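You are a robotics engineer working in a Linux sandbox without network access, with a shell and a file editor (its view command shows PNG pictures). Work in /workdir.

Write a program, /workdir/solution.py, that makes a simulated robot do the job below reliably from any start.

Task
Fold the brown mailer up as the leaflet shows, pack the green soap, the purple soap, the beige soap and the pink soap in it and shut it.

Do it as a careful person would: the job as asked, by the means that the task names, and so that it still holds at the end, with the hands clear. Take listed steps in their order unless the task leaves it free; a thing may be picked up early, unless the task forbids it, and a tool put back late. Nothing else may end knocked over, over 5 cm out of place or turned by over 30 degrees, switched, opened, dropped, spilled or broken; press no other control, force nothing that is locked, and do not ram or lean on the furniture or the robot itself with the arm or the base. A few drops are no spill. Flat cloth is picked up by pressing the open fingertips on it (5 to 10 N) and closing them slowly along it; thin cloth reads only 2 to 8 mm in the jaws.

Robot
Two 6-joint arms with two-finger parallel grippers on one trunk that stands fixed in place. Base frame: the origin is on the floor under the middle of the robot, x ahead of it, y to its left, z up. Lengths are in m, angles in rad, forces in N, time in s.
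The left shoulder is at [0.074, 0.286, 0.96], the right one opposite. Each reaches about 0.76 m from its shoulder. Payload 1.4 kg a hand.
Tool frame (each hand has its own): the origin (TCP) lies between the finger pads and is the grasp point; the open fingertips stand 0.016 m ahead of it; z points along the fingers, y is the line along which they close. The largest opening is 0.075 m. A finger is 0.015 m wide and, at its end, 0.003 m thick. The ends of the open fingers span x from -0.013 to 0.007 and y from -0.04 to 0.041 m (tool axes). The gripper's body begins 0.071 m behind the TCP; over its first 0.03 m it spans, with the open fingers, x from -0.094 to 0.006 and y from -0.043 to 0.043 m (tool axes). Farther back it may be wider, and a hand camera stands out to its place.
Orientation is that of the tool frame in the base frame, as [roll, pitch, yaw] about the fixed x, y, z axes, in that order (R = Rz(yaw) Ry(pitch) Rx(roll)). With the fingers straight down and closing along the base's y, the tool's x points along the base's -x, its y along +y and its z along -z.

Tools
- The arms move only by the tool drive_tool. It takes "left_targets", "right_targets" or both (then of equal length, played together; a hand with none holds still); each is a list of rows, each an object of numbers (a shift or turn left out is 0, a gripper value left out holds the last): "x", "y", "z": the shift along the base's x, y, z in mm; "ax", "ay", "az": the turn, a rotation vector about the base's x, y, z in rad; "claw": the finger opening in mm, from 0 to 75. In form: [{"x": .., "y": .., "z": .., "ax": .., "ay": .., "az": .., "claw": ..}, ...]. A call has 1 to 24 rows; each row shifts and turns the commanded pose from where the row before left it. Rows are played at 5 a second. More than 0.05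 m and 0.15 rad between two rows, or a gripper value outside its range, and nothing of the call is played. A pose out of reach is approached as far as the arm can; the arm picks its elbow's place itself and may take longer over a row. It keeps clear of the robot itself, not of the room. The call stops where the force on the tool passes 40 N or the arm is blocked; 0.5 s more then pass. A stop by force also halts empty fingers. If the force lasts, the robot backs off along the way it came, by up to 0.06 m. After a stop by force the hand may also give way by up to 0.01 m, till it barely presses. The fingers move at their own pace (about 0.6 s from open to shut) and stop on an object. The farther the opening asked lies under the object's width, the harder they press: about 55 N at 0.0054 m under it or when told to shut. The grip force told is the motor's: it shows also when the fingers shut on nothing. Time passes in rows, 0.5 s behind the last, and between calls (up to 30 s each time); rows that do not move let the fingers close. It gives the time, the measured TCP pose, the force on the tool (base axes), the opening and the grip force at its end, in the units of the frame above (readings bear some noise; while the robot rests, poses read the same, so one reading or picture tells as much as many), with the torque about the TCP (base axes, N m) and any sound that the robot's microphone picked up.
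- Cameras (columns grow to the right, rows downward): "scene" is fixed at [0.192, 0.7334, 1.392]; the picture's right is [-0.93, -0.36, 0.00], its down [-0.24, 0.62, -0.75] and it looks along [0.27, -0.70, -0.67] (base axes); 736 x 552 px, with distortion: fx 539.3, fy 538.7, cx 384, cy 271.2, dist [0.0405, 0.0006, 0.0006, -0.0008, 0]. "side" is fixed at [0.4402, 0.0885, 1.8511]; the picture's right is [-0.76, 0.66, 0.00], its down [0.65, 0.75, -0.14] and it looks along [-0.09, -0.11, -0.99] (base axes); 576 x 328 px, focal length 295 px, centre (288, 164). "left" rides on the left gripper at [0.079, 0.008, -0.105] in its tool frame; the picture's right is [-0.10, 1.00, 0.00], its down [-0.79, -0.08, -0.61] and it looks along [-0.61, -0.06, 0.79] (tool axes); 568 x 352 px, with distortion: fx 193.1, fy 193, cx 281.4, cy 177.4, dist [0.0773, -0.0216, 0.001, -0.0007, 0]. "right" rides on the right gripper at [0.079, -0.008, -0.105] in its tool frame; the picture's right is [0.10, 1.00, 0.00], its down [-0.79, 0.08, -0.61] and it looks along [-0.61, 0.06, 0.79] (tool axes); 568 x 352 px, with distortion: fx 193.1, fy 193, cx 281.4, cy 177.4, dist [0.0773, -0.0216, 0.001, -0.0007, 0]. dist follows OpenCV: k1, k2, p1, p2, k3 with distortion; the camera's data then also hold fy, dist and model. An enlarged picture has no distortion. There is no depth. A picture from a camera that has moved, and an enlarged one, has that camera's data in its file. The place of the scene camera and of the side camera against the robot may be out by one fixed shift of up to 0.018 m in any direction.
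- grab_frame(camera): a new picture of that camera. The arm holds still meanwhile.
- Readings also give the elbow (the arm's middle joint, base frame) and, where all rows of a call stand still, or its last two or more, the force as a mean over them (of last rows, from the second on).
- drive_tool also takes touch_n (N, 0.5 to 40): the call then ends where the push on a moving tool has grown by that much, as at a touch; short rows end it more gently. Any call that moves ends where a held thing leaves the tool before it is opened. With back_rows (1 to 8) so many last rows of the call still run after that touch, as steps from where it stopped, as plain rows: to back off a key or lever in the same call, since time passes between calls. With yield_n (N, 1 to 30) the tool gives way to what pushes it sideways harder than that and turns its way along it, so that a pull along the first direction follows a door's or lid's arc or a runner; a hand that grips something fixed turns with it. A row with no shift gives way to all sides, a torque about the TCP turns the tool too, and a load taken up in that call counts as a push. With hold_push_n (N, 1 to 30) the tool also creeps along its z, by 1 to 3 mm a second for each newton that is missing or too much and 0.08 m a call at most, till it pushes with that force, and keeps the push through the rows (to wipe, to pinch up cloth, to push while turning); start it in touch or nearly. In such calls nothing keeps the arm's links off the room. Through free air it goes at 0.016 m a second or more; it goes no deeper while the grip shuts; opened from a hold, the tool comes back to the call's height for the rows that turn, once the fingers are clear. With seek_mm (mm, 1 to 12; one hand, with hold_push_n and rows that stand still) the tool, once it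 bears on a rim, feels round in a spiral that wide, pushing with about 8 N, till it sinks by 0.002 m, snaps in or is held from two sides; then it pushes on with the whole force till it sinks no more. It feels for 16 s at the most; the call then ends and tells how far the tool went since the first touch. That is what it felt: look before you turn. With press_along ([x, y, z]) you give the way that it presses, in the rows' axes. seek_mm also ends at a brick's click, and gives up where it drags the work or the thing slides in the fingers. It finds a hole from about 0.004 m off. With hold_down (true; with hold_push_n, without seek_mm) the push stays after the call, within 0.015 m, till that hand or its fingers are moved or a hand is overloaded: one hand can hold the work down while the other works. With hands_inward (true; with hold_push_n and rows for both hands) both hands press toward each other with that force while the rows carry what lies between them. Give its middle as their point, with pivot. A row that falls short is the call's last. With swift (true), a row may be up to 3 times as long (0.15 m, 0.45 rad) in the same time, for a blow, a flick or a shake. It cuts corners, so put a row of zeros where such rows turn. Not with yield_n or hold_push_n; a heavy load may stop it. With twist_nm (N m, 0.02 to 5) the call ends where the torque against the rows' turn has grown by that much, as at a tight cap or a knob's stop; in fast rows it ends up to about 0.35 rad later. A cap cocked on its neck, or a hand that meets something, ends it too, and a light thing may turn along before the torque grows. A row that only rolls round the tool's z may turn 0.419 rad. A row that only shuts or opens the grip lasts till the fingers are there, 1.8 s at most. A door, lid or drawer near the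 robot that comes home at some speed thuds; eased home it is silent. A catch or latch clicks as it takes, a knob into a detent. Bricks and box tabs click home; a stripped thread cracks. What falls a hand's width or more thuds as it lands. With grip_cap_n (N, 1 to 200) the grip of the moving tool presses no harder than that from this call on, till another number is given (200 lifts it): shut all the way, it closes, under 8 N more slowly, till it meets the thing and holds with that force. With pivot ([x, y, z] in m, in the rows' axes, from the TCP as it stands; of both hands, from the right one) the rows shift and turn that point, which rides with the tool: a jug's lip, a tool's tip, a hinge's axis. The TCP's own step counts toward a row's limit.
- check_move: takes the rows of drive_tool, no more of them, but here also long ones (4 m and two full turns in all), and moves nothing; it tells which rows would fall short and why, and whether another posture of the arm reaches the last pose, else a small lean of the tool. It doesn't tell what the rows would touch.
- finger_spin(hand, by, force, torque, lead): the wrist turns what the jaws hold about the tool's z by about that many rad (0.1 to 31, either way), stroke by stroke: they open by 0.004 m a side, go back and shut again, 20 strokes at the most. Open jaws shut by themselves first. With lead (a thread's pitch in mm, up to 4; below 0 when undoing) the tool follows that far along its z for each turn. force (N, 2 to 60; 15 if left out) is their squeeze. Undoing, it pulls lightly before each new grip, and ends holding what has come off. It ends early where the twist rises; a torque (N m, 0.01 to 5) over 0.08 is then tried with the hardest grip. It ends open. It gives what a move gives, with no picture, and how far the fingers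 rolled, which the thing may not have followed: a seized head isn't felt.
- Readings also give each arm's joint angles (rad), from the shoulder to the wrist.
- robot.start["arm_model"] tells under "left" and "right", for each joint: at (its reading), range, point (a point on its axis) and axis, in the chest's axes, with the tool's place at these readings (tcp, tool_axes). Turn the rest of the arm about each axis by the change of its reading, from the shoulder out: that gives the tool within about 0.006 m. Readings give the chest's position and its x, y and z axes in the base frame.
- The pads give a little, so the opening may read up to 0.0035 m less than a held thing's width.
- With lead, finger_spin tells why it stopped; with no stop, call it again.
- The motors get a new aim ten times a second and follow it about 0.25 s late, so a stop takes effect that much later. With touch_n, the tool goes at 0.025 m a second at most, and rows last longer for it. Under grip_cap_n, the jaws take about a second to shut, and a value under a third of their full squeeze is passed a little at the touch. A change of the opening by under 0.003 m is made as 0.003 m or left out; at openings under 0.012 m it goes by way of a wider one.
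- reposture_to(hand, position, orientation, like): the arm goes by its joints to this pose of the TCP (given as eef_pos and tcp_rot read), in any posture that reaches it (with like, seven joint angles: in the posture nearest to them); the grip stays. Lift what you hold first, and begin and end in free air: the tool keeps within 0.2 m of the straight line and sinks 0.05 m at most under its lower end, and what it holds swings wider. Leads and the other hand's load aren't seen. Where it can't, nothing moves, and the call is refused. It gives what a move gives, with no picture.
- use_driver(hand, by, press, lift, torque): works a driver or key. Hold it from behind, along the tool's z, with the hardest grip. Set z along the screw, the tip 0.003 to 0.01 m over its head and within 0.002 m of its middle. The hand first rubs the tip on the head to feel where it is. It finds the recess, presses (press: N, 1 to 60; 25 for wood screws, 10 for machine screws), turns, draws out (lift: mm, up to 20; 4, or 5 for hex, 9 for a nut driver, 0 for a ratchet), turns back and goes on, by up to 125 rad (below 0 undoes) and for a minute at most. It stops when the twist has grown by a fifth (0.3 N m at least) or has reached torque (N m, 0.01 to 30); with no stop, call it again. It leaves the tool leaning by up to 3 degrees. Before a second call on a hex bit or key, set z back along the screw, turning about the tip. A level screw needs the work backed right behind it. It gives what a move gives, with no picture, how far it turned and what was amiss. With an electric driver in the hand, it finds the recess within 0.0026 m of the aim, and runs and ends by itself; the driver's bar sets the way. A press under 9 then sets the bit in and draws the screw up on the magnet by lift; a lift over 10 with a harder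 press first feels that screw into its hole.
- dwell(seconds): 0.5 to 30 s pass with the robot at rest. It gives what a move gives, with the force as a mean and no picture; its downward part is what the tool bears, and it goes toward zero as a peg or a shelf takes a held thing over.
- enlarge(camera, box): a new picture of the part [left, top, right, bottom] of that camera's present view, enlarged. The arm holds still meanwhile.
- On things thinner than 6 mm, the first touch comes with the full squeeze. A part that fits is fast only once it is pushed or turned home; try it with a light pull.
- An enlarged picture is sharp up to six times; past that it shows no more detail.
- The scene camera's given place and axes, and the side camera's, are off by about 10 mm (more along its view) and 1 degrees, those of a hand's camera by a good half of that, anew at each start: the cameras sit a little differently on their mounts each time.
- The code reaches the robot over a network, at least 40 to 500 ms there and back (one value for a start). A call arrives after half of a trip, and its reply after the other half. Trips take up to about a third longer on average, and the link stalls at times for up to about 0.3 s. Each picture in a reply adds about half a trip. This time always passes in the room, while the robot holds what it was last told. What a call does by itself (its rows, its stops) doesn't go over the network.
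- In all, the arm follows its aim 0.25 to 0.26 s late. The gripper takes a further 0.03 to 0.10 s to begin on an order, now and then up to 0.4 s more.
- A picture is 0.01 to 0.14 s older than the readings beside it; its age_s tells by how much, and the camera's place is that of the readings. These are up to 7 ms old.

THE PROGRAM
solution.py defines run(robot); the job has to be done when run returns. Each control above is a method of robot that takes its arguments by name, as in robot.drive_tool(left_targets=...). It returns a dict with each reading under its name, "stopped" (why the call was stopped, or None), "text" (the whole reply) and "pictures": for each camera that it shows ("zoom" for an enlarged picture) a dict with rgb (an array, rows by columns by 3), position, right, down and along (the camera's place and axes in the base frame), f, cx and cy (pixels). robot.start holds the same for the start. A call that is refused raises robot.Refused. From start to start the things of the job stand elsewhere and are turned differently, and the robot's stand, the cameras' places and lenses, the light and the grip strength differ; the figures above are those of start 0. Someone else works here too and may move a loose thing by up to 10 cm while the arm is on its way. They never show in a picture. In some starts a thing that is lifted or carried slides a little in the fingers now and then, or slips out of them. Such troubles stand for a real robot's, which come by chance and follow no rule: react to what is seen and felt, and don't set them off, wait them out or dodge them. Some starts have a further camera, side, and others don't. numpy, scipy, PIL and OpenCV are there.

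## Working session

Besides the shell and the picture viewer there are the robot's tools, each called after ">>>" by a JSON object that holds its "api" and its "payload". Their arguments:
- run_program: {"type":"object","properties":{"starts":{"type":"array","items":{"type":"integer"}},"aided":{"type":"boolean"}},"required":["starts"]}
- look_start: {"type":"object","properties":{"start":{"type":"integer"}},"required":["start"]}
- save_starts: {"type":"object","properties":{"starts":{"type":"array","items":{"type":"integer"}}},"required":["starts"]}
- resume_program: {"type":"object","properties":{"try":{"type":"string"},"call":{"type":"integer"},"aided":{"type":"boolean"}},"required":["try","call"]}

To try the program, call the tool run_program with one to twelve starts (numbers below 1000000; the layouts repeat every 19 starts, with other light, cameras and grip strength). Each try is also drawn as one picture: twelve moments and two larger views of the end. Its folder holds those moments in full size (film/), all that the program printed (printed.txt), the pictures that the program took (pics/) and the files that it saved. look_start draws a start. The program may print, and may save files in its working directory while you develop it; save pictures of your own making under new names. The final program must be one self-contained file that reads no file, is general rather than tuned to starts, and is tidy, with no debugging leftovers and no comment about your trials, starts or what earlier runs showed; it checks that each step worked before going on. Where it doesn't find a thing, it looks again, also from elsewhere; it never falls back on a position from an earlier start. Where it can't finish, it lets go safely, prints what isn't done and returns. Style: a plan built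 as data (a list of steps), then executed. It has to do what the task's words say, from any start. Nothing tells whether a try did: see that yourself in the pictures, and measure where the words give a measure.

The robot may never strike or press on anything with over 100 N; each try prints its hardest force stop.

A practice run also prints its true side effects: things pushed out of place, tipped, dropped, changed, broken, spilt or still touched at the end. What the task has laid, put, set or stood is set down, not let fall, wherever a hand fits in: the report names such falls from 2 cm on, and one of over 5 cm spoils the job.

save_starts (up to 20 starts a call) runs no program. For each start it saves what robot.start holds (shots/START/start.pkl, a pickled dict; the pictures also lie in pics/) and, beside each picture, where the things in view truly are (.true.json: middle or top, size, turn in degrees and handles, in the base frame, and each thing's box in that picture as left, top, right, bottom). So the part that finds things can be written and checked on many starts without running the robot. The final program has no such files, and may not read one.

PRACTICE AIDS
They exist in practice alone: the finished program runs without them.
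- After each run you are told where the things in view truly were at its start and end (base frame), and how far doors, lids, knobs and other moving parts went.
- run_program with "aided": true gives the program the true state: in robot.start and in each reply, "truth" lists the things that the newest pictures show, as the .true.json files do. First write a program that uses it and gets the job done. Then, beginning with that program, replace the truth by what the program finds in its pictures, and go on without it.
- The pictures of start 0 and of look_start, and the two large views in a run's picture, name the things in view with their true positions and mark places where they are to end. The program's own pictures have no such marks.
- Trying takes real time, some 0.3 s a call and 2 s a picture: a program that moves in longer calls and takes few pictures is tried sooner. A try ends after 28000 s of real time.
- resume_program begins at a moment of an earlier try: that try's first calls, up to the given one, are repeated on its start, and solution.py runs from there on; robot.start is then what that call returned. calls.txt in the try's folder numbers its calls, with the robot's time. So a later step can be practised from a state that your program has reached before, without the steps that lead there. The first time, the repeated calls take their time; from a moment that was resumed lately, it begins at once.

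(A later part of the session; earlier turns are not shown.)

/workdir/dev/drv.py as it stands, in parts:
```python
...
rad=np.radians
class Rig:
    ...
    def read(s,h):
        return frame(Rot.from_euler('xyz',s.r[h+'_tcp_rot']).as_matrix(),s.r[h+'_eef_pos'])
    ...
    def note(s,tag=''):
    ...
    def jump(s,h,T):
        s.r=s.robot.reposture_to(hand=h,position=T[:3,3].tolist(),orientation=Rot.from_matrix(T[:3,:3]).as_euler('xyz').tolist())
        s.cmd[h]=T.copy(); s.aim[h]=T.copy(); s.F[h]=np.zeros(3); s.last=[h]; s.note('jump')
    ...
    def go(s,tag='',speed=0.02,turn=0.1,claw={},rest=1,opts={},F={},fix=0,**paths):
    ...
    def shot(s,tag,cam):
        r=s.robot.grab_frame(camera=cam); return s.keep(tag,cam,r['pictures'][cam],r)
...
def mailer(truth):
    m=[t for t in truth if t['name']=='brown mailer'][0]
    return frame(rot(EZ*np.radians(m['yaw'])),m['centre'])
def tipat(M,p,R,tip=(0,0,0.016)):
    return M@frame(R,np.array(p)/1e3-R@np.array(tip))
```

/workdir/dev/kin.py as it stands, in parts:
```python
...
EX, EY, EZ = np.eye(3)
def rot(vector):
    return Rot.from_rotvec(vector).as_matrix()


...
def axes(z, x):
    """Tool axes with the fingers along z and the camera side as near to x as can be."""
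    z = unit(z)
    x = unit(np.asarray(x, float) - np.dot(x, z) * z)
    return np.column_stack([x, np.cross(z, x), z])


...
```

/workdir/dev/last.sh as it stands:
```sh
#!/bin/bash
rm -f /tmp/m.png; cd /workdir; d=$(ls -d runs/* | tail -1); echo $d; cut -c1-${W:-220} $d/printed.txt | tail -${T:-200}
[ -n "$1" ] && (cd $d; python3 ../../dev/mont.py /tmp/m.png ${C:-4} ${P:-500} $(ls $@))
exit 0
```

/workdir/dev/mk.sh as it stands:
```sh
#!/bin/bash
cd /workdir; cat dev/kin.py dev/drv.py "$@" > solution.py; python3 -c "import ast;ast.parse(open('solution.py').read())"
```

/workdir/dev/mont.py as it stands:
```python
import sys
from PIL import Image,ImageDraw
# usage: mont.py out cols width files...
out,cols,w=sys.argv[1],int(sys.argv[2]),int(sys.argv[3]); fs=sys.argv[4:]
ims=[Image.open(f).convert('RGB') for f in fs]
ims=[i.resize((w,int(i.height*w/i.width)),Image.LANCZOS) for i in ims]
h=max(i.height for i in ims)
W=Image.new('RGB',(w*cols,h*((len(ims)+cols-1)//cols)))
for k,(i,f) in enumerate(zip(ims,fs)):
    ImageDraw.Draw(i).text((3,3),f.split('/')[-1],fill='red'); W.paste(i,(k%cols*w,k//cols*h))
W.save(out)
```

View /tmp/m.png

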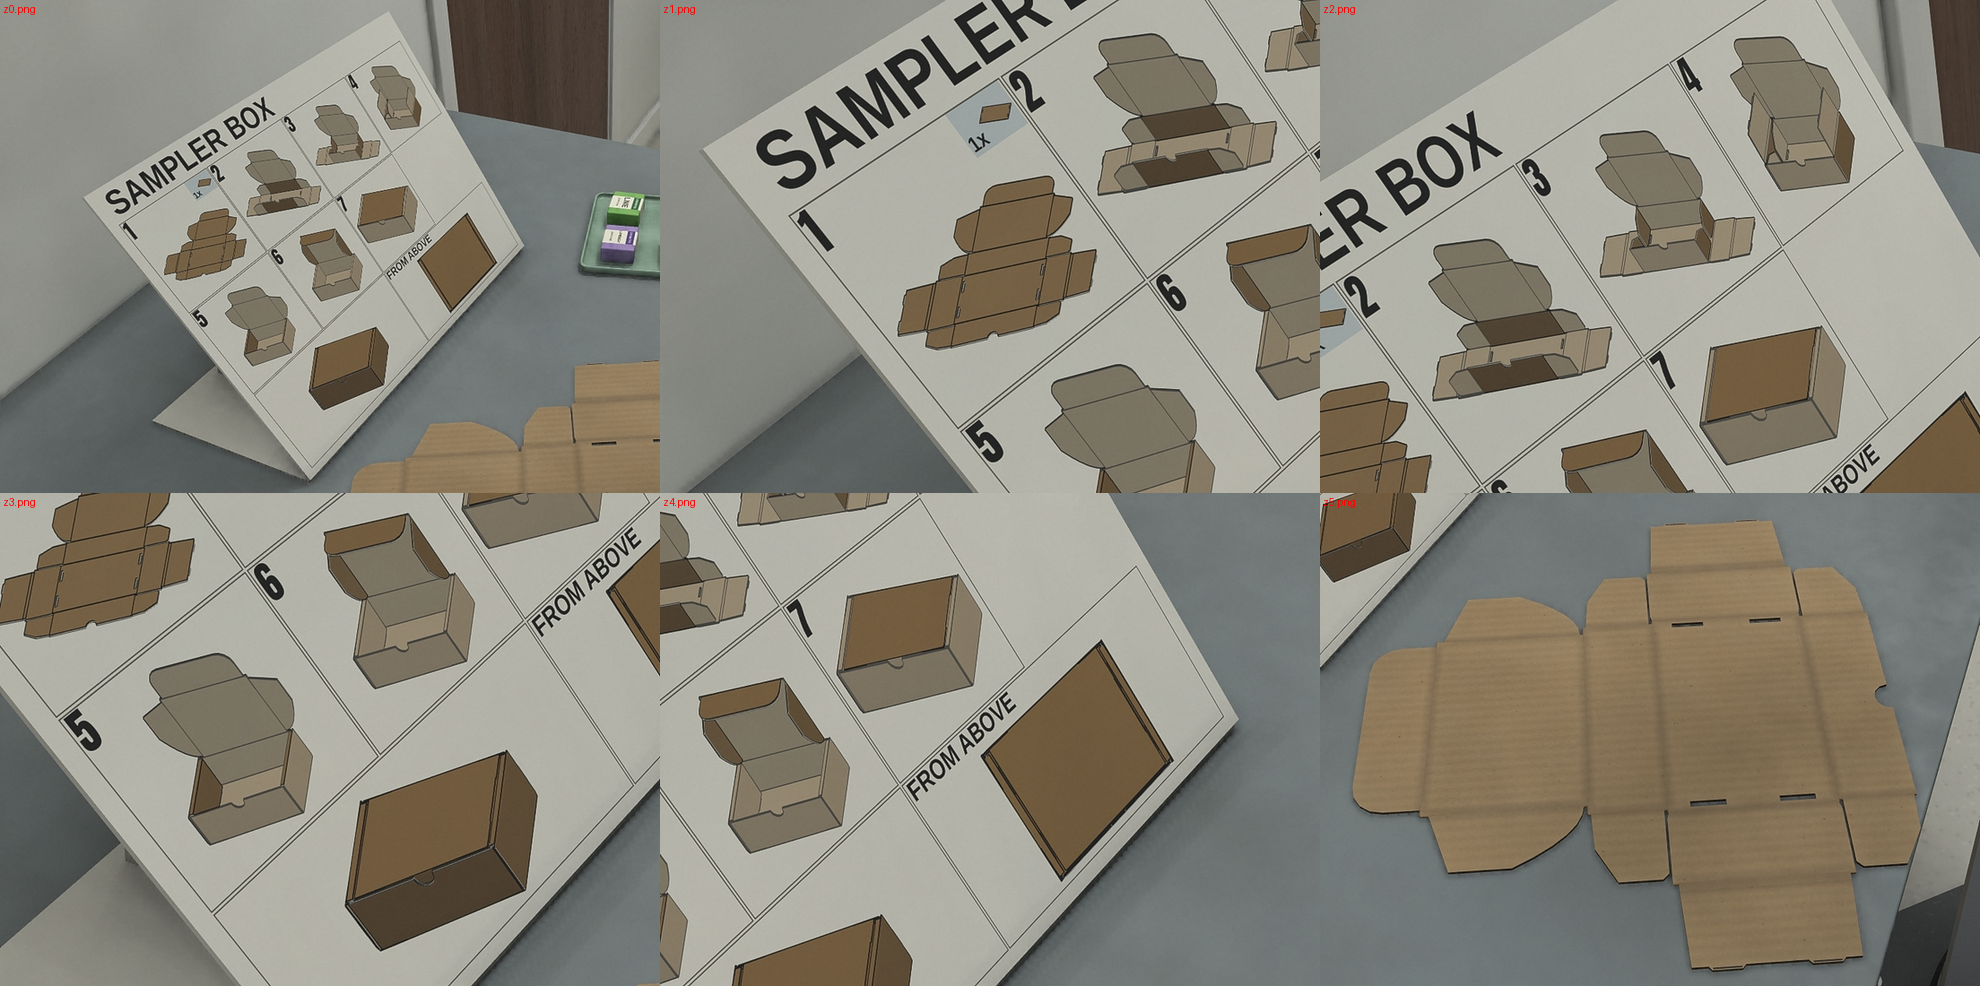

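```bash
cd /workdir && for r in 009 010 011; do echo == $r; sed -n '/^def run/,$p' runs/${r}_start11/solution.py; cut -c1-200 runs/${r}_start11/printed.txt | head -50; done
```

```text
== 009
def run(robot):
    g=Rig(robot); M=mailer(robot.start['truth']); m=M[:3,:3]
    RL=rot(-EY*rad(25))@axes(-EZ,-EX-EY)
    L=lambda x,y,z:tipat(M,[x,y,z],RL)
    g.jump('left',L(-60,30,100))
    g.go(left=L(-60,30,10),claw=dict(left=0),fix=2)
    g.go('hold',left=L(-60,30,0),F=dict(left=[0,0,-12]))
    D=axes(-EZ,EX)
    def Rr(y,z,t=0): return tipat(M,[55,y,z],rot(EX*rad(t))@D)
    def arc(a,r=52,off=2,t=0): return Rr(-56.2-r*np.cos(rad(a))-off*np.sin(rad(a)),r*np.sin(rad(a))-off*np.cos(rad(a)),t)
    def ang(): return [t['now'] for t in g.truth if t['name']=='brown mailer front wall'][0]
    g.jump('right',Rr(-125,100))
    g.go(right=Rr(-120,10),claw=dict(right=0),fix=2)
    g.go('down',right=Rr(-120,-1),F=dict(right=[0,0,-3]),speed=0.005)
    g.go('in',right=Rr(-109,-1),F=dict(right=m@[0,5,-2]),speed=0.005)
    g.shot('c','right')
    g.go('up',right=Rr(-109,6),F=dict(right=m@[0,4,0.5]),speed=0.003)
    g.go('up',right=arc(20,53,0),F=dict(right=m@[0,3,0.5]),speed=0.003)
    g.go('up',right=arc(30,53,0),F=dict(right=m@[0,2,0.5]),speed=0.003)
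    g.shot('d','right')
    g.go('up',right=arc(40,53,0),F=dict(right=m@[0,1,0]),speed=0.003)
    g.go('back',right=Rr(-125,35),F=dict(right=m@[0,0,0]),speed=0.01)
    g.shot('e','right')
    for a in (60,90,120,150):
        a0=ang()
        g.go('pre',right=Rr(-125,5,25),speed=0.01)
        g.go('arc',right=[arc(b,42,4,25-min(b,90)*0.15) for b in np.arange(max(a0,10),a+1,10)]+[arc(a,42,4,25-min(a,90)*0.15)],speed=0.01,fix=1)
        g.shot('f','right')
        g.go('rel',right=[arc(b,42,4,25-min(b,90)*0.15) for b in np.arange(a,10,-10)],speed=0.01)
        g.r=robot.dwell(seconds=5); g.note('dwell')
    g.r=robot.dwell(seconds=30); g.note('dwell')
    g.r=robot.dwell(seconds=30); g.note('dwell')
[jump] t=1.5 l: e[-1.6  6.1 11.1] a[2.6 0.9 4.3] F[ 0.6 -2.2 -5.1] w75.0 [0.373, 0.154, 0.741] -109.0 0
[] t=4.5 l: e[-0.8  0.7  0.3] a[-0.  -0.1  0.1] F[ 0.4 -0.3 -3.6] w0.0 [0.373, 0.154, 0.741] -109.0 0
[hold] t=6.0 l: e[-1.3  2.9  0.9] a[ 0.9  0.2 -0.1] F[ -0.2  -1.3 -18.5] w0.0 [0.373, 0.154, 0.741] -109.0 0
Traceback (most recent call last):
  File "solution.py", line 219, in run
    g.jump('right',Rr(-125,100))
    ~~~~~~^^^^^^^^^^^^^^^^^^^^^^
  File "solution.py", line 127, in jump
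    s.r=s.robot.reposture_to(hand=h,position=T[:3,3].tolist(),orientation=Rot.from_matrix(T[:3,:3]).as_euler('xyz').tolist())
        ~~~~~~~~~~~~~~~~~~~~^^^^^^^^^^^^^^^^^^^^^^^^^^^^^^^^^^^^^^^^^^^^^^^^^^^^^^^^^^^^^^^^^^^^^^^^^^^^^^^^^^^^^^^^^^^^^^^^^
Refused: it found no way there; nothing moved
== 010
def run(robot):
    g=Rig(robot); M=mailer(robot.start['truth']); m=M[:3,:3]
    RL=rot(EY*rad(35))@axes(-EZ,-EY)
    L=lambda x,y,z:tipat(M,[x,y,z],RL)
    g.jump('right',L(60,30,100))
    g.go(right=L(60,30,10),claw=dict(right=0),fix=2)
    g.go('hold',right=L(60,30,0),F=dict(right=[0,0,-12]))
    D=axes(-EZ,-EX)
    def Rr(y,z,t=0): return tipat(M,[-50,y,z],rot(EX*rad(t))@D)
    def arc(a,r=52,off=2,t=0): return Rr(-56.2-r*np.cos(rad(a))-off*np.sin(rad(a)),r*np.sin(rad(a))-off*np.cos(rad(a)),t)
    def ang(): return [t['now'] for t in g.truth if t['name']=='brown mailer front wall'][0]
    g.jump('left',Rr(-125,100))
    g.go(left=Rr(-120,10),claw=dict(left=0),fix=2)
    g.go('down',left=Rr(-120,-1),F=dict(left=[0,0,-3]),speed=0.005)
    g.go('in',left=Rr(-109,-1),F=dict(left=m@[0,5,-2]),speed=0.005)
    g.shot('c','left')
    g.go('up',left=Rr(-109,6),F=dict(left=m@[0,4,0.5]),speed=0.003)
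    g.go('up',left=arc(20,53,0),F=dict(left=m@[0,3,0.5]),speed=0.003)
    g.go('up',left=arc(30,53,0),F=dict(left=m@[0,2,0.5]),speed=0.003)
    g.shot('d','left')
    g.go('up',left=arc(40,53,0),F=dict(left=m@[0,1,0]),speed=0.003)
    g.go('back',left=Rr(-125,35),F=dict(left=m@[0,0,0]),speed=0.01)
    g.shot('e','left')
    for a in (60,90,120,150):
        a0=ang()
        g.go('pre',left=Rr(-125,5,25),speed=0.01)
        g.go('arc',left=[arc(b,42,4,25-min(b,90)*0.15) for b in np.arange(max(a0,10),a+1,10)]+[arc(a,42,4,25-min(a,90)*0.15)],speed=0.01,fix=1)
        g.shot('f','left')
        g.go('rel',left=[arc(b,42,4,25-min(b,90)*0.15) for b in np.arange(a,10,-10)],speed=0.01)
        g.r=robot.dwell(seconds=5); g.note('dwell')
    g.r=robot.dwell(seconds=30); g.note('dwell')
    g.r=robot.dwell(seconds=30); g.note('dwell')
Traceback (most recent call last):
  File "solution.py", line 212, in run
    g.jump('right',L(60,30,100))
    ~~~~~~^^^^^^^^^^^^^^^^^^^^^^
  File "solution.py", line 127, in jump
    s.r=s.robot.reposture_to(hand=h,position=T[:3,3].tolist(),orientation=Rot.from_matrix(T[:3,:3]).as_euler('xyz').tolist())
        ~~~~~~~~~~~~~~~~~~~~^^^^^^^^^^^^^^^^^^^^^^^^^^^^^^^^^^^^^^^^^^^^^^^^^^^^^^^^^^^^^^^^^^^^^^^^^^^^^^^^^^^^^^^^^^^^^^^^^
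Refused: it found no way there; nothing moved
== 011
def run(robot):
    g=Rig(robot); M=mailer(robot.start['truth']); m=M[:3,:3]
    RL=rot(EY*rad(35))@axes(-EZ,-EY)
    L=lambda x,y,z:tipat(M,[x,y,z],RL)
    g.jump('left',tipat(M,[-50,-125,100],axes(-EZ,-EX)))
    g.jump('right',L(60,30,100))
    g.go(right=L(60,30,10),claw=dict(right=0),fix=2)
    g.go('hold',right=L(60,30,0),F=dict(right=[0,0,-12]))
    D=axes(-EZ,-EX)
    def Rr(y,z,t=0): return tipat(M,[-50,y,z],rot(EX*rad(t))@D)
    def arc(a,r=52,off=2,t=0): return Rr(-56.2-r*np.cos(rad(a))-off*np.sin(rad(a)),r*np.sin(rad(a))-off*np.cos(rad(a)),t)
    def ang(): return [t['now'] for t in g.truth if t['name']=='brown mailer front wall'][0]
    g.go(left=Rr(-120,10),claw=dict(left=0),fix=2)
    g.go('down',left=Rr(-120,-1),F=dict(left=[0,0,-3]),speed=0.005)
    g.go('in',left=Rr(-109,-1),F=dict(left=m@[0,5,-2]),speed=0.005)
    g.shot('c','left')
    g.go('up',left=Rr(-109,6),F=dict(left=m@[0,4,0.5]),speed=0.003)
    g.go('up',left=arc(20,53,0),F=dict(left=m@[0,3,0.5]),speed=0.003)
    g.go('up',left=arc(30,53,0),F=dict(left=m@[0,2,0.5]),speed=0.003)
    g.shot('d','left')
    g.go('up',left=arc(40,53,0),F=dict(left=m@[0,1,0]),speed=0.003)
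    g.go('back',left=Rr(-125,35),F=dict(left=m@[0,0,0]),speed=0.01)
    g.shot('e','left')
    for a in (60,90,120,150):
        a0=ang()
        g.go('pre',left=Rr(-125,5,25),speed=0.01)
        g.go('arc',left=[arc(b,42,4,25-min(b,90)*0.15) for b in np.arange(max(a0,10),a+1,10)]+[arc(a,42,4,25-min(a,90)*0.15)],speed=0.01,fix=1)
        g.shot('f','left')
        g.go('rel',left=[arc(b,42,4,25-min(b,90)*0.15) for b in np.arange(a,10,-10)],speed=0.01)
        g.r=robot.dwell(seconds=5); g.note('dwell')
    g.r=robot.dwell(seconds=30); g.note('dwell')
    g.r=robot.dwell(seconds=30); g.note('dwell')
[jump] t=1.6 l: e[-8.7  4.7  0.7] a[2.  1.9 3.9] F[ 2.3 -0.  -5.8] w75.0 [0.373, 0.154, 0.741] -109.0 0
[jump] t=2.9 r: e[-13.6  -8.2  -3.1] a[-4.2 -0.3  3.7] F[2.1 1.7 3.5] w75.0 [0.373, 0.154, 0.741] -109.0 0
[] t=7.0 r: e[0.1 0.1 0.5] a[-0.1 -0.1  0.1] F[-0.5 -0.8  0.5] w0.0 [0.373, 0.154, 0.741] -109.0 0
[hold] t=8.6 r: e[-6.5 -7.8 -5.2] a[-1.1  1.8 -0.2] F[  0.6   1.6 -12.4] w0.0 [0.373, 0.154, 0.741] -109.0 0
[] t=12.7 l: e[-2.5  1.  -1.1] a[ 0.1  0.4 -0. ] F[-0.6  0.4 -3.1] w0.0 [0.373, 0.154, 0.741] -109.0 0
[down] t=14.3 l: e[-7.2  1.9 -1.7] a[ 0.2  1.4 -0. ] F[  1.8   1.5 -13.4] w0.0 [0.373, 0.154, 0.741] -109.0 0
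[in] t=15.8 l: e[ 31.6 -15.3   6.6] a[-2.6 -6.2 -1.3] F[ 2.6  1.2 -5.6] w0.0 [0.375, 0.153, 0.741] -110.0 0
[up] t=17.7 l: e[ 33.4 -16.1   6.1] a[-3.  -6.9 -0.9] F[-1.7 -0.5  5.1] w0.0 [0.375, 0.153, 0.741] -110.0 0
[up] t=19.6 l: e[ 24.5 -11.7   4.4] a[-2.4 -5.3 -0.9] F[-1.9 -0.6  5.6] w0.0 [0.375, 0.153, 0.741] -110.0 0
[up] t=21.3 l: e[16.  -8.2  2.8] a[-1.5 -3.3 -0.4] F[-1.2 -0.5  4.1] w0.0 [0.375, 0.153, 0.741] -110.0 0
[up] t=23.5 l: e[ 7.7 -4.   0.5] a[-0.7 -1.4 -0.2] F[-1.3 -0.8  4.7] w0.0 [0.375, 0.153, 0.741] -110.0 0
[back] t=25.0 l: e[-0.7  1.4 -1.2] a[-0.1  0.1 -0.2] F[-0.8 -2.   4.8] w0.0 [0.375, 0.153, 0.741] -110.0 0
[pre] t=27.5 l: e[-4.3  3.9 -0.5] a[ 1.1  2.4 -0.1] F[-2.  -1.6 10.4] w0.0 [0.375, 0.153, 0.741] -110.0 0
[arc] t=30.2 l: e[ 0.3 -1.   0.4] a[ 0.4  1.2 -0.1] F[ 3.1  0.4 -7.7] w0.0 [0.375, 0.153, 0.741] -110.0 0
[rel] t=32.6 l: e[-5.2  3.5 -1.9] a[ 1.1  2.4 -0.1] F[ 1.7 -0.6  1.3] w0.0 [0.375, 0.153, 0.741] -110.0 0
[dwell] t=38.3 l: e[-5.   3.2 -1.9] a[ 1.1  2.3 -0.2] F[ 1.7 -0.5  1.1] w0.0 [0.375, 0.153, 0.741] -110.0 0
[pre] t=39.8 l: e[-3.   3.   0.3] a[ 1.   2.1 -0.1] F[-6.  -2.4 18.4] w0.0 [0.375, 0.153, 0.741] -110.0 0
[arc] t=43.1 l: e[-0.1 -0.4  0.4] a[ 0.5  1.1 -0. ] F[ 2.   0.3 -6.2] w0.0 [0.375, 0.153, 0.741] -110.0 0
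[rel] t=46.1 l: e[-4.5  2.8 -0.9] a[0.8 2.3 0.1] F[ 2.3 -0.4  0.4] w0.0 [0.375, 0.153, 0.741] -110.0 0
[dwell] t=51.9 l: e[-4.1  2.3 -1.2] a[ 0.8  2.  -0. ] F[ 2.3 -0.3 -0.2] w0.0 [0.375, 0.154, 0.741] -110.0 0
[pre] t=53.4 l: e[-3.2  3.   0.1] a[ 0.6  2.1 -0. ] F[-8.9 -2.6 24.5] w0.0 [0.375, 0.154, 0.741] -110.0 0
[arc] t=58.4 l: e[ 5.2 -3.7  1.8] a[-0.1  0.2 -0.1] F[ 2.  -0.3  0.6] w0.0 [0.375, 0.154, 0.741] -110.0 0
[rel] t=62.0 l: e[-3.8  3.4 -1.9] a[ 0.9  2.4 -0. ] F[-0.2 -1.   5.7] w0.0 [0.375, 0.154, 0.741] -110.0 0
[dwell] t=67.7 l: e[-3.4  3.  -1.9] a[ 0.9  2.2 -0. ] F[-0.3 -0.9  5.5] w0.0 [0.375, 0.154, 0.741] -110.0 0
[pre] t=69.2 l: e[-2.2  2.9  0.2] a[ 0.7  1.9 -0.1] F[-10.4  -2.8  26.6] w0.0 [0.375, 0.154, 0.741] -110.0 0
[arc] t=74.8 l: e[ 6.  -3.6  2.7] a[-0.2 -0.5 -0.2] F[ 2.3 -0.5  0.3] w0.0 [0.375, 0.154, 0.741] -110.0 0
[rel] t=79.0 l: e[-4.4  3.1 -1.8] a[ 1.   2.4 -0.2] F[ 0.9 -0.7  3.3] w0.0 [0.375, 0.154, 0.741] -110.0 0
[dwell] t=84.7 l: e[-3.9  2.6 -1.7] a[ 0.9  2.1 -0.1] F[ 1.  -0.5  2.4] w0.0 [0.375, 0.154, 0.741] -110.0 0
[dwell] t=115.3 l: e[-6.1  3.3 -3.1] a[ 1.1  2.3 -0.1] F[ 1.4 -0.4  1.3] w0.0 [0.376, 0.154, 0.741] -110.0 0
[dwell] t=146.1 l: e[-7.1  3.9 -3.8] a[ 1.2  2.5 -0.1] F[ 1.  -0.5  2.5] w0.0 [0.376, 0.154, 0.741] -110.0 0
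```

```bash
cd /workdir && python3 -c "
import json,glob
for s in range(19):
    T={}
    for f in glob.glob(f'shots/{s}/pics/*.true.json'):
        for t in json.load(open(f))['things']: T[t['name']]=t
    m=T['brown mailer']; o=f\"{s:2d} {m['centre'][:2]} {m['yaw']:6.1f} \"
    for k,t in T.items():
        if 'mailer' not in k and 'soap' not in k: o+=f\" | {k[:12]} {t.get('centre',t.get('top'))[:2]} {t.get('yaw')}\"
    print(o)
print({k:v for k,v in T['brown mailer front wall'].items()})
print(T['brown mailer']); print(T['pink soap'])
"
```

```text
 0 [0.339, 0.204]  -64.0 
 1 [0.437, 0.117]  -19.0 
 2 [0.356, 0.137] -114.0 
 3 [0.464, 0.263] -112.0 
 4 [0.323, 0.184] -104.0 
 5 [0.437, 0.179]  -96.0 
 6 [0.479, 0.381]  -87.0 
 7 [0.286, 0.258] -103.0 
 8 [0.499, 0.132]   -7.0 
 9 [0.473, 0.254]  -59.0 
10 [0.428, 0.243]  -56.0 
11 [0.373, 0.154] -109.0 
12 [0.331, 0.079] -112.0 
13 [0.482, 0.269]  -96.0 
14 [0.382, 0.208]  -12.0 
15 [0.487, 0.257] -115.0 
16 [0.393, 0.167]  -75.0 
17 [0.468, 0.217] -103.0 
18 [0.42, 0.261] -108.0 
{'name': 'brown mailer front wall', 'centre': [0.342, 0.286, 0.741], 'moves': 'turns', 'axis': [0.31, 0.95, 0.0], 'pivot': [0.366, 0.278, 0.741], 'now': 0.0, 'shut_open': [90.0, 0.0], 'box': [213, 31, 338, 94]}
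{'name': 'brown mailer', 'centre': [0.42, 0.261, 0.741], 'size': [0.174, 0.112, 0.002], 'yaw': -108.0, 'tilt': 0, 'foot_top_z': [0.74, 0.742], 'box': [215, 76, 328, 153]}
{'name': 'pink soap', 'centre': [0.616, -0.021, 0.754], 'size': [0.052, 0.04, 0.02], 'yaw': -5.0, 'tilt': 0, 'foot_top_z': [0.744, 0.764], 'box': [153, 208, 179, 228]}
```

```bash
cd /workdir && cat > dev/e7.py <<'E'
def run(robot):
    g=Rig(robot); M=mailer(robot.start['truth']); m=M[:3,:3]
    RL=rot(-EX*rad(30))@axes(-EZ,-EX)
    L=lambda x,y,z:tipat(M,[x,y,z],RL)
    D=axes(-EZ,-EX)
    def Rr(y,z,t=0): return tipat(M,[-50,y,z],rot(EX*rad(t))@D)
    def arc(a,r=52,off=2,t=0): return Rr(-56.2-r*np.cos(rad(a))-off*np.sin(rad(a)),r*np.sin(rad(a))-off*np.cos(rad(a)),t)
    def ang():
        g.shot('a','right'); return [t['now'] for t in g.truth if t['name']=='brown mailer front wall'][0]
    g.jump('left',L(0,40,100))
    g.go(left=L(0,40,10),claw=dict(left=0),fix=2)
    g.go('hold',left=L(0,40,0),F=dict(left=[0,0,-12]))
    g.jump('right',Rr(-120,100))
    g.go(right=Rr(-118,10),claw=dict(right=0),fix=2)
    g.go('down',right=Rr(-118,-1),F=dict(right=[0,0,-4]),speed=0.005)
    g.shot('b','right')
    g.go('in',right=Rr(-109,-1),F=dict(right=m@[0,4,-4]),speed=0.005)
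    g.shot('c','right')
    g.go('in',right=Rr(-109,-1),F=dict(right=m@[0,4,-1]),speed=0.005)
    g.shot('c','right')
    g.go('up',right=Rr(-109,6),F=dict(right=m@[0,4,0.5]),speed=0.003)
    g.go('up',right=arc(20,53,0),F=dict(right=m@[0,3,0.5]),speed=0.003)
    g.go('up',right=arc(30,53,0),F=dict(right=m@[0,2,0.5]),speed=0.003)
    g.shot('d','right')
    g.go('up',right=arc(40,53,0),F=dict(right=m@[0,1,0]),speed=0.003)
    g.go('back',right=Rr(-125,35),F=dict(right=m@[0,0,0]),speed=0.01)
    if ang()<3: return
    for a in (60,90,120,150):
        a0=ang()
        g.go('pre',right=Rr(-125,5,25),speed=0.01)
        g.go('arc',right=[arc(b,42,4,25-min(b,90)*0.15) for b in np.arange(max(a0,10),a+1,10)]+[arc(a,42,4,25-min(a,90)*0.15)],speed=0.01,fix=1)
        g.shot('f','right')
        g.go('rel',right=[arc(b,42,4,25-min(b,90)*0.15) for b in np.arange(a,10,-10)],speed=0.01)
        g.r=robot.dwell(seconds=5); g.note('dwell')
    g.r=robot.dwell(seconds=30); g.note('dwell')
    g.r=robot.dwell(seconds=30); g.note('dwell')
E
dev/mk.sh dev/e7.py
```

```text
(no output)
```

>>> {"api": "run_program", "payload": {"starts": [1], "aided": true}}

```text
start 1: the program ran to its end; ended at 23 s after 19 calls; force stops 0; side effects: sampler is still touched; picture: runs/013_start1/film.png
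truly, at the start (base frame, m): brown mailer middle [0.437, 0.117, 0.741], turned -19.0 degrees; green soap middle [0.524, -0.123, 0.754], turned -177.0 degrees; brown mailer inside top [0.439, 0.121, 0.742], turned -19.0 degrees; purple soap middle [0.447, -0.133, 0.754], turned -174.0 degrees; beige soap middle [0.533, -0.194, 0.754], turned -171.0 degrees; pink soap middle [0.456, -0.204, 0.754], turned -168.0 degrees; brown mailer left front ear middle [0.308, 0.077, 0.741], turned to -0.0 degrees (shut 90.0, open 0.0); brown mailer left wall top middle [0.303, 0.164, 0.741], turned to 0.0 degrees (shut 90.0, open 0.0); brown mailer left inner wall middle [0.276, 0.174, 0.741], turned to 0.0 degrees (shut 90.0, open 0.0); brown mailer left outer wall middle [0.33, 0.155, 0.741], turned to -0.0 degrees (shut 90.0, open 0.0); brown mailer front wall middle [0.41, 0.04, 0.741], turned to 0.0 degrees (shut 90.0, open 0.0); brown mailer left back ear middle [0.362, 0.23, 0.741], turned to 0.0 degrees (shut 90.0, open 0.0); brown mailer back wall middle [0.465, 0.195, 0.741], turned to -0.0 degrees (shut 90.0, open 0.0); brown mailer right front ear middle [0.513, 0.005, 0.741], turned to -0.0 degrees (shut 90.0, open 0.0); brown mailer left lid wing middle [0.401, 0.305, 0.741], turned to 0.0 degrees (shut 90.0, open 0.0); brown mailer right outer wall middle [0.545, 0.08, 0.741], turned to -0.0 degrees (shut 90.0, open 0.0)
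truly, at the end (base frame, m): brown mailer middle [0.438, 0.117, 0.741], turned -19.0 degrees; green soap middle [0.524, -0.123, 0.754], turned -177.0 degrees; brown mailer inside top [0.439, 0.121, 0.742], turned -19.0 degrees; purple soap middle [0.447, -0.133, 0.754], turned -174.0 degrees; beige soap middle [0.533, -0.194, 0.754], turned -171.0 degrees; pink soap middle [0.456, -0.204, 0.754], turned -168.0 degrees; brown mailer back wall middle [0.465, 0.195, 0.741], turned to 0.0 degrees (shut 90.0, open 0.0); brown mailer front wall middle [0.41, 0.04, 0.742], turned to 1.1 degrees (shut 90.0, open 0.0); brown mailer left front ear middle [0.308, 0.077, 0.742], turned to 0.0 degrees (shut 90.0, open 0.0); brown mailer lid middle [0.492, 0.272, 0.741], turned to -0.0 degrees (shut 90.0, open 0.0); brown mailer right back ear middle [0.567, 0.158, 0.741], turned to 0.0 degrees (shut 90.0, open 0.0); brown mailer left back ear middle [0.362, 0.23, 0.741], turned to 0.0 degrees (shut 90.0, open 0.0); brown mailer right outer wall middle [0.545, 0.08, 0.741], turned to 0.0 degrees (shut 90.0, open 0.0); brown mailer left outer wall middle [0.331, 0.155, 0.741], turned to 0.0 degrees (shut 90.0, open 0.0); brown mailer right lid wing middle [0.583, 0.241, 0.741], turned to 0.0 degrees (shut 90.0, open 0.0); brown mailer left lid wing middle [0.401, 0.305, 0.741], turned to 0.0 degrees (shut 90.0, open 0.0)
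truly, parts that move: brown mailer left front ear turns from 90 (shut) to 0 (open) degrees: -0 at the start, -0 to -0 on the way, 0 at the end; brown mailer left wall top turns from 90 (shut) to 0 (open) degrees: 0 at the start, 0 to 0 on the way, -0 at the end; brown mailer left inner wall turns from 90 (shut) to 0 (open) degrees: 0 at the start, 0 to 0 on the way, 0 at the end; brown mailer left outer wall turns from 90 (shut) to 0 (open) degrees: -0 at the start, -0 to -0 on the way, 0 at the end; brown mailer front wall turns from 90 (shut) to 0 (open) degrees: 0 at the start, 0 to 1.8 on the way, 1.1 at the end; brown mailer left back ear turns from 90 (shut) to 0 (open) degrees: 0 at the start, 0 to 0 on the way, 0 at the end; brown mailer back wall turns from 90 (shut) to 0 (open) degrees: -0 at the start, -0 to -0 on the way, 0 at the end; brown mailer right front ear turns from 90 (shut) to 0 (open) degrees: -0 at the start, -0 to -0 on the way, -0 at the end
[jump] t=1.2 l: e[-1.8 14.5 -3.1] a[4.3 2.  4. ] F[-0.1 -3.1 -1. ] w75.0 [0.437, 0.117, 0.741] -19.0 0
[] t=3.1 l: e[-0.3 -0.3  0.2] a[ 0.2 -0.3 -0.1] F[-0.4 -1.7 -2.4] w0.0 [0.437, 0.117, 0.741] -19.0 0
[hold] t=4.5 l: e[ 1.8  3.4 -3.2] a[ 0.7 -0.2 -0.1] F[  1.1  -0.6 -11.2] w0.0 [0.438, 0.117, 0.741] -19.0 0
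[jump] t=6.3 r: e[-11.1  -3.6   5.7] a[0.1 1.2 3.5] F[ 1.3  0.5 -1.2] w75.0 [0.438, 0.117, 0.741] -19.0 0
[] t=9.2 r: e[-0.3  0.2  1. ] a[0.1 0.1 0.1] F[-0.4  1.3 -3. ] w0.0 [0.438, 0.117, 0.741] -19.0 0
[down] t=10.6 r: e[-2.9 -3.3  0.4] a[-0.6  0.2  0. ] F[-0.1  1.  -9.6] w0.0 [0.438, 0.117, 0.741] -19.0 0
[in] t=12.4 r: e[1.2 7.7 1.7] a[ 1.1 -0.8 -0.5] F[ 0.2  3.2 -3.9] w0.0 [0.438, 0.117, 0.741] -19.0 0
[in] t=14.2 r: e[2.9 5.8 1.6] a[ 1.1 -0.7 -0.4] F[ 0.7  1.8 -3.3] w0.0 [0.438, 0.117, 0.741] -19.0 0
[up] t=15.9 r: e[ 4.4  5.8 -2.1] a[ 1.1 -0.8 -0.3] F[1.6 1.2 5.9] w0.0 fw=1 [0.438, 0.117, 0.741] -19.0 0
[up] t=17.8 r: e[ 6.6 14.1 -1.2] a[ 2.4 -2.  -0.3] F[ 0.3 -0.1  5.3] w0.0 fw=1 [0.438, 0.117, 0.741] -19.0 0
[up] t=19.4 r: e[ 7.5 11.9  0. ] a[ 2.1 -1.8 -0.3] F[-0.1 -0.4  4. ] w0.0 fw=1 [0.438, 0.117, 0.741] -19.0 0
[up] t=21.4 r: e[ 3.1  6.4 -0.8] a[ 1.3 -1.  -0.4] F[-0.6 -0.5 -1. ] w0.0 fw=1 [0.438, 0.117, 0.741] -19.0 0
[back] t=22.8 r: e[-2.8 -2.1 -7.8] a[-0.7  1.  -0.1] F[ 1.7 -0.6  3.1] w0.0 fw=1 [0.438, 0.117, 0.741] -19.0 0
```

```bash
cd /workdir && T=0 C=3 P=660 dev/last.sh '00*.png'; python3 - <<'E'
from PIL import Image
import glob
fs=sorted(glob.glob('/workdir/runs/013_start1/00*.png'))[:4]
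W=Image.new('RGB',(4*480,480))
for i,f in enumerate(fs): W.paste(Image.open(f).crop((240,105,320,185)).resize((480,480),Image.BICUBIC),(i*480,0))
W.save('/tmp/n.png')
E
```

```text
runs/013_start1
```

View /tmp/n.png

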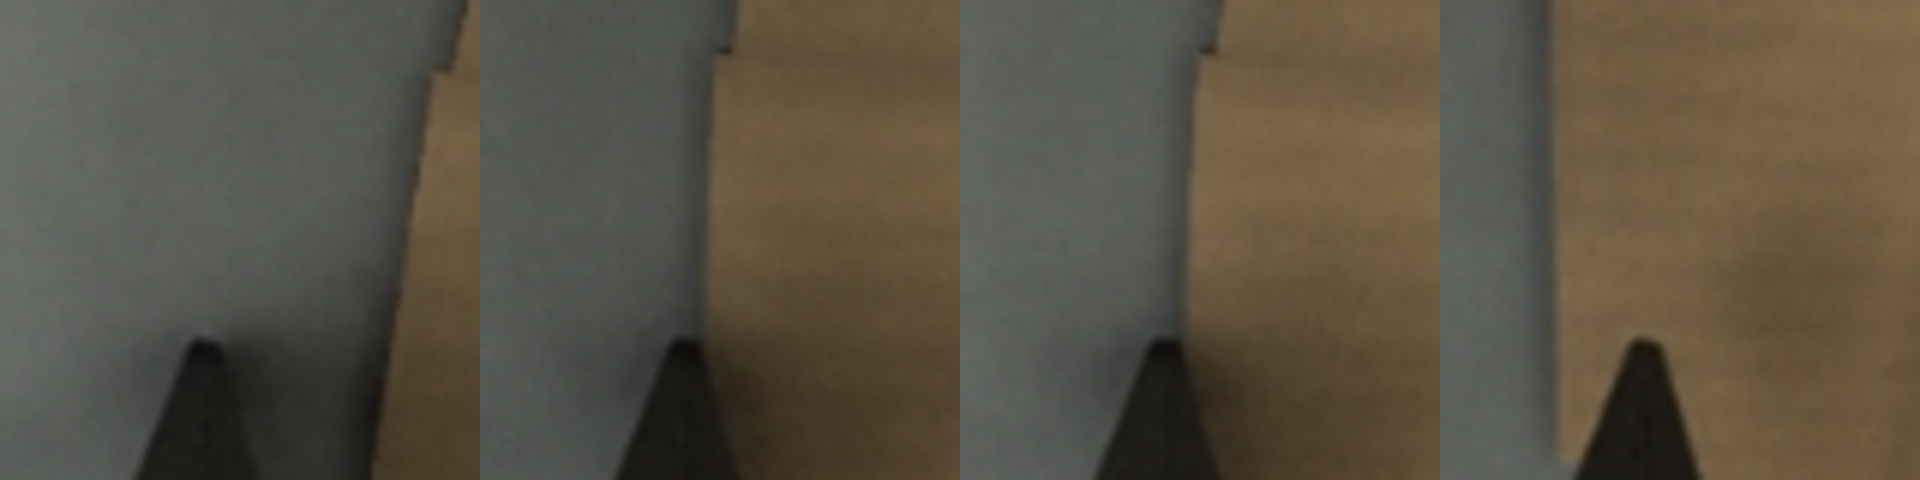

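```bash
cd /workdir && python3 - <<'E'
s=open('dev/e7.py').read()
s=s.replace("[0,0,-12]","[0,0,-22]")
a=s.index("    g.shot('b'"); b=s.index("    g.go('back'")
s=s[:a]+"""    g.go('in',right=Rr(-104,-1),F=dict(right=m@[0,4,-4]),speed=0.005)
    g.go('in',right=Rr(-104,-1),F=dict(right=m@[0,9,-2]),speed=0.005)
    g.shot('c','right')
    g.go('up',right=Rr(-104,3),F=dict(right=m@[0,9,1]),speed=0.003)
    g.go('up',right=Rr(-104,8),F=dict(right=m@[0,8,2]),speed=0.003)
    g.go('up',right=arc(20,50,0),F=dict(right=m@[0,6,2]),speed=0.003)
    g.go('up',right=arc(30,50,0),F=dict(right=m@[0,4,1]),speed=0.003)
    g.shot('d','right')
    g.go('up',right=arc(40,50,0),F=dict(right=m@[0,2,0]),speed=0.003)
"""+s[b:]
open('dev/e7.py','w').write(s)
E
dev/mk.sh dev/e7.py
```

```text
(no output)
```

>>> {"api": "run_program", "payload": {"starts": [1], "aided": true}}

```text
start 1: the program ran to its end; ended at 25 s after 19 calls; force stops 0; side effects: sampler is still touched; picture: runs/014_start1/film.png
truly, at the start (base frame, m): brown mailer middle [0.437, 0.117, 0.741], turned -19.0 degrees; green soap middle [0.524, -0.123, 0.754], turned -177.0 degrees; brown mailer inside top [0.439, 0.121, 0.742], turned -19.0 degrees; purple soap middle [0.447, -0.133, 0.754], turned -174.0 degrees; beige soap middle [0.533, -0.194, 0.754], turned -171.0 degrees; pink soap middle [0.456, -0.204, 0.754], turned -168.0 degrees; brown mailer left front ear middle [0.308, 0.077, 0.741], turned to -0.0 degrees (shut 90.0, open 0.0); brown mailer left wall top middle [0.303, 0.164, 0.741], turned to 0.0 degrees (shut 90.0, open 0.0); brown mailer left inner wall middle [0.276, 0.174, 0.741], turned to 0.0 degrees (shut 90.0, open 0.0); brown mailer left outer wall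 middle [0.33, 0.155, 0.741], turned to -0.0 degrees (shut 90.0, open 0.0); brown mailer front wall middle [0.41, 0.04, 0.741], turned to 0.0 degrees (shut 90.0, open 0.0); brown mailer left back ear middle [0.362, 0.23, 0.741], turned to 0.0 degrees (shut 90.0, open 0.0); brown mailer back wall middle [0.465, 0.195, 0.741], turned to -0.0 degrees (shut 90.0, open 0.0); brown mailer right front ear middle [0.513, 0.005, 0.741], turned to -0.0 degrees (shut 90.0, open 0.0); brown mailer left lid wing middle [0.401, 0.305, 0.741], turned to 0.0 degrees (shut 90.0, open 0.0); brown mailer right outer wall middle [0.545, 0.08, 0.741], turned to -0.0 degrees (shut 90.0, open 0.0)
truly, at the end (base frame, m): brown mailer middle [0.438, 0.118, 0.741], turned -19.0 degrees; green soap middle [0.524, -0.123, 0.754], turned -177.0 degrees; brown mailer inside top [0.439, 0.121, 0.742], turned -19.0 degrees; purple soap middle [0.447, -0.133, 0.754], turned -174.0 degrees; beige soap middle [0.533, -0.194, 0.754], turned -171.0 degrees; pink soap middle [0.456, -0.204, 0.754], turned -168.0 degrees; brown mailer back wall middle [0.465, 0.195, 0.741], turned to 0.0 degrees (shut 90.0, open 0.0); brown mailer front wall middle [0.41, 0.04, 0.741], turned to 0.0 degrees (shut 90.0, open 0.0); brown mailer left front ear middle [0.308, 0.077, 0.741], turned to 0.0 degrees (shut 90.0, open 0.0); brown mailer lid middle [0.492, 0.272, 0.741], turned to -0.0 degrees (shut 90.0, open 0.0); brown mailer right back ear middle [0.567, 0.158, 0.741], turned to 0.0 degrees (shut 90.0, open 0.0); brown mailer left back ear middle [0.362, 0.23, 0.741], turned to 0.0 degrees (shut 90.0, open 0.0); brown mailer right outer wall middle [0.545, 0.08, 0.741], turned to 0.0 degrees (shut 90.0,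 open 0.0); brown mailer left outer wall middle [0.331, 0.155, 0.741], turned to 0.1 degrees (shut 90.0, open 0.0); brown mailer right lid wing middle [0.584, 0.241, 0.741], turned to 0.0 degrees (shut 90.0, open 0.0); brown mailer left lid wing middle [0.402, 0.305, 0.741], turned to 0.0 degrees (shut 90.0, open 0.0)
truly, parts that move: brown mailer left front ear turns from 90 (shut) to 0 (open) degrees: -0 at the start, -0 to -0 on the way, 0 at the end; brown mailer left wall top turns from 90 (shut) to 0 (open) degrees: 0 at the start, 0 to 0 on the way, -0 at the end; brown mailer left inner wall turns from 90 (shut) to 0 (open) degrees: 0 at the start, 0 to 0 on the way, 0 at the end; brown mailer left outer wall turns from 90 (shut) to 0 (open) degrees: -0 at the start, -0 to 0.1 on the way, 0.1 at the end; brown mailer front wall turns from 90 (shut) to 0 (open) degrees: 0 at the start, 0 to 9.8 on the way, 0 at the end; brown mailer left back ear turns from 90 (shut) to 0 (open) degrees: 0 at the start, 0 to 0 on the way, 0 at the end; brown mailer back wall turns from 90 (shut) to 0 (open) degrees: -0 at the start, -0 to 1.5 on the way, 0 at the end; brown mailer right front ear turns from 90 (shut) to 0 (open) degrees: -0 at the start, -0 to -0 on the way, -0 at the end
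[jump] t=1.2 l: e[-1.8 14.5 -3.1] a[4.3 2.  4. ] F[-0.1 -3.1 -1. ] w75.0 [0.437, 0.117, 0.741] -19.0 0
[] t=3.1 l: e[-0.3 -0.3  0.2] a[ 0.2 -0.3 -0.1] F[-0.4 -1.7 -2.4] w0.0 [0.437, 0.117, 0.741] -19.0 0
[hold] t=4.5 l: e[ 1.4  4.4 -5. ] a[ 1.  -0.2 -0.1] F[  1.   -0.6 -20.8] w0.0 [0.437, 0.117, 0.741] -19.0 0
[jump] t=6.3 r: e[-10.9  -3.7   5.7] a[0.1 1.2 3.2] F[ 1.3  0.5 -1.2] w75.0 [0.437, 0.117, 0.741] -19.0 0
[] t=10.2 r: e[-0.8 -1.   0.2] a[-0.   0.1  0. ] F[-0.3  1.2 -2.2] w0.0 [0.437, 0.117, 0.741] -19.0 0
[down] t=11.7 r: e[-2.2 -1.5  0.4] a[-0.4  0.4 -0.2] F[-0.6  1.7 -8.7] w0.0 [0.437, 0.117, 0.741] -19.0 0
[in] t=13.1 r: e[0.2 3.1 1.3] a[ 0.3 -0.1 -0.2] F[ 0.3  4.  -4.9] w0.0 [0.437, 0.117, 0.741] -19.0 0
[in] t=14.6 r: e[2.1 3.7 1.5] a[ 0.8 -0.3  0.2] F[ 3.4  8.1 -5.9] w0.0 [0.437, 0.117, 0.741] -19.0 0
[up] t=16.3 r: e[ 2.4  4.  -0.7] a[ 1.  -0.3  0. ] F[3.1 6.7 2.9] w0.0 [0.438, 0.117, 0.741] -19.0 0
[up] t=17.8 r: e[ 2.8  3.9 -2.4] a[ 0.8 -0.1 -0.2] F[3.3 5.7 6.4] w0.0 fw=3 [0.438, 0.117, 0.741] -19.0 0
[up] t=19.4 r: e[ 1.9  4.  -6.8] a[ 0.7 -0.2  0.1] F[1.8 3.7 6.6] w0.0 fw=8 [0.438, 0.117, 0.741] -19.0 0
[up] t=20.9 r: e[ 0.4  1.  -9.4] a[0.1 0.1 0. ] F[1.3 2.4 6. ] w0.0 bw=1 fw=9 [0.438, 0.117, 0.743] -19.0 1
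[up] t=22.6 r: e[ 2.   6.3 -9. ] a[ 0.9 -1.  -0.3] F[-0.3 -0.2  2.1] w0.0 [0.438, 0.118, 0.741] -19.0 0
[back] t=24.2 r: e[ -5.  -5. -10.] a[-1.2  0.9 -0.1] F[ 1.6 -0.7  4.5] w0.0 [0.438, 0.118, 0.741] -19.0 0
```

```bash
cd /workdir && cat > dev/e7.py <<'E'
def run(robot):
    g=Rig(robot); M=mailer(robot.start['truth']); m=M[:3,:3]
    RL=rot(-EX*rad(45))@axes(-EZ,-EX)
    L=lambda x,y,z:tipat(M,[x,y,z],RL)
    D=axes(-EZ,-EX)
    def Rr(y,z,t=0): return tipat(M,[-40,y,z],rot(EX*rad(t))@D)
    def arc(a,r=52,off=2,t=0): return Rr(-56.2-r*np.cos(rad(a))-off*np.sin(rad(a)),r*np.sin(rad(a))-off*np.cos(rad(a)),t)
    def ang():
        g.shot('a','right'); return [t['now'] for t in g.truth if t['name']=='brown mailer front wall'][0]
    g.jump('left',L(0,-45,100))
    g.go(left=L(0,-45,10),claw=dict(left=0),fix=2)
    g.go('hold',left=L(0,-45,0),F=dict(left=[0,0,-22]))
    g.jump('right',Rr(-120,100))
    g.go(right=Rr(-118,10),claw=dict(right=0),fix=2)
    g.go('down',right=Rr(-118,-1),F=dict(right=[0,0,-4]),speed=0.005)
    g.go('in',right=Rr(-104,-1),F=dict(right=m@[0,4,-4]),speed=0.005)
    g.go('in',right=Rr(-104,-1),F=dict(right=m@[0,9,-2]),speed=0.005)
    g.shot('c','right')
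    g.go('up',right=Rr(-104,3),F=dict(right=m@[0,9,1]),speed=0.003)
    g.go('up',right=Rr(-104,8),F=dict(right=m@[0,9,2]),speed=0.003)
    g.go('up',right=arc(20,50,0),F=dict(right=m@[0,8,2]),speed=0.003)
    g.go('up',right=arc(30,50,0),F=dict(right=m@[0,7,1]),speed=0.003)
    g.shot('d','right')
    g.go('up',right=arc(40,50,0,10),F=dict(right=m@[0,5,0]),speed=0.003)
    g.go('up',right=arc(45,45,0,20),F=dict(right=m@[0,3,0]),speed=0.003)
    g.shot('d','right')
    g.go('back',right=Rr(-125,15,25),F=dict(right=m@[0,0,0]),speed=0.01)
    if ang()<3: return
    for a in (60,90,110):
        a0=ang()
        g.go('pre',right=Rr(-125,5,35),speed=0.01)
        g.go('arc',right=[arc(b,42,4,35) for b in np.arange(max(a0,10),a+1,10)]+[arc(a,42,4,35)],speed=0.01,fix=1)
        g.shot('f','right')
        g.go('rel',right=[arc(b,42,4,35) for b in np.arange(a,10,-10)],speed=0.01)
        g.r=robot.dwell(seconds=5); g.note('dwell')
    g.r=robot.dwell(seconds=30); g.note('dwell')
E
dev/mk.sh dev/e7.py
```

```text
(no output)
```

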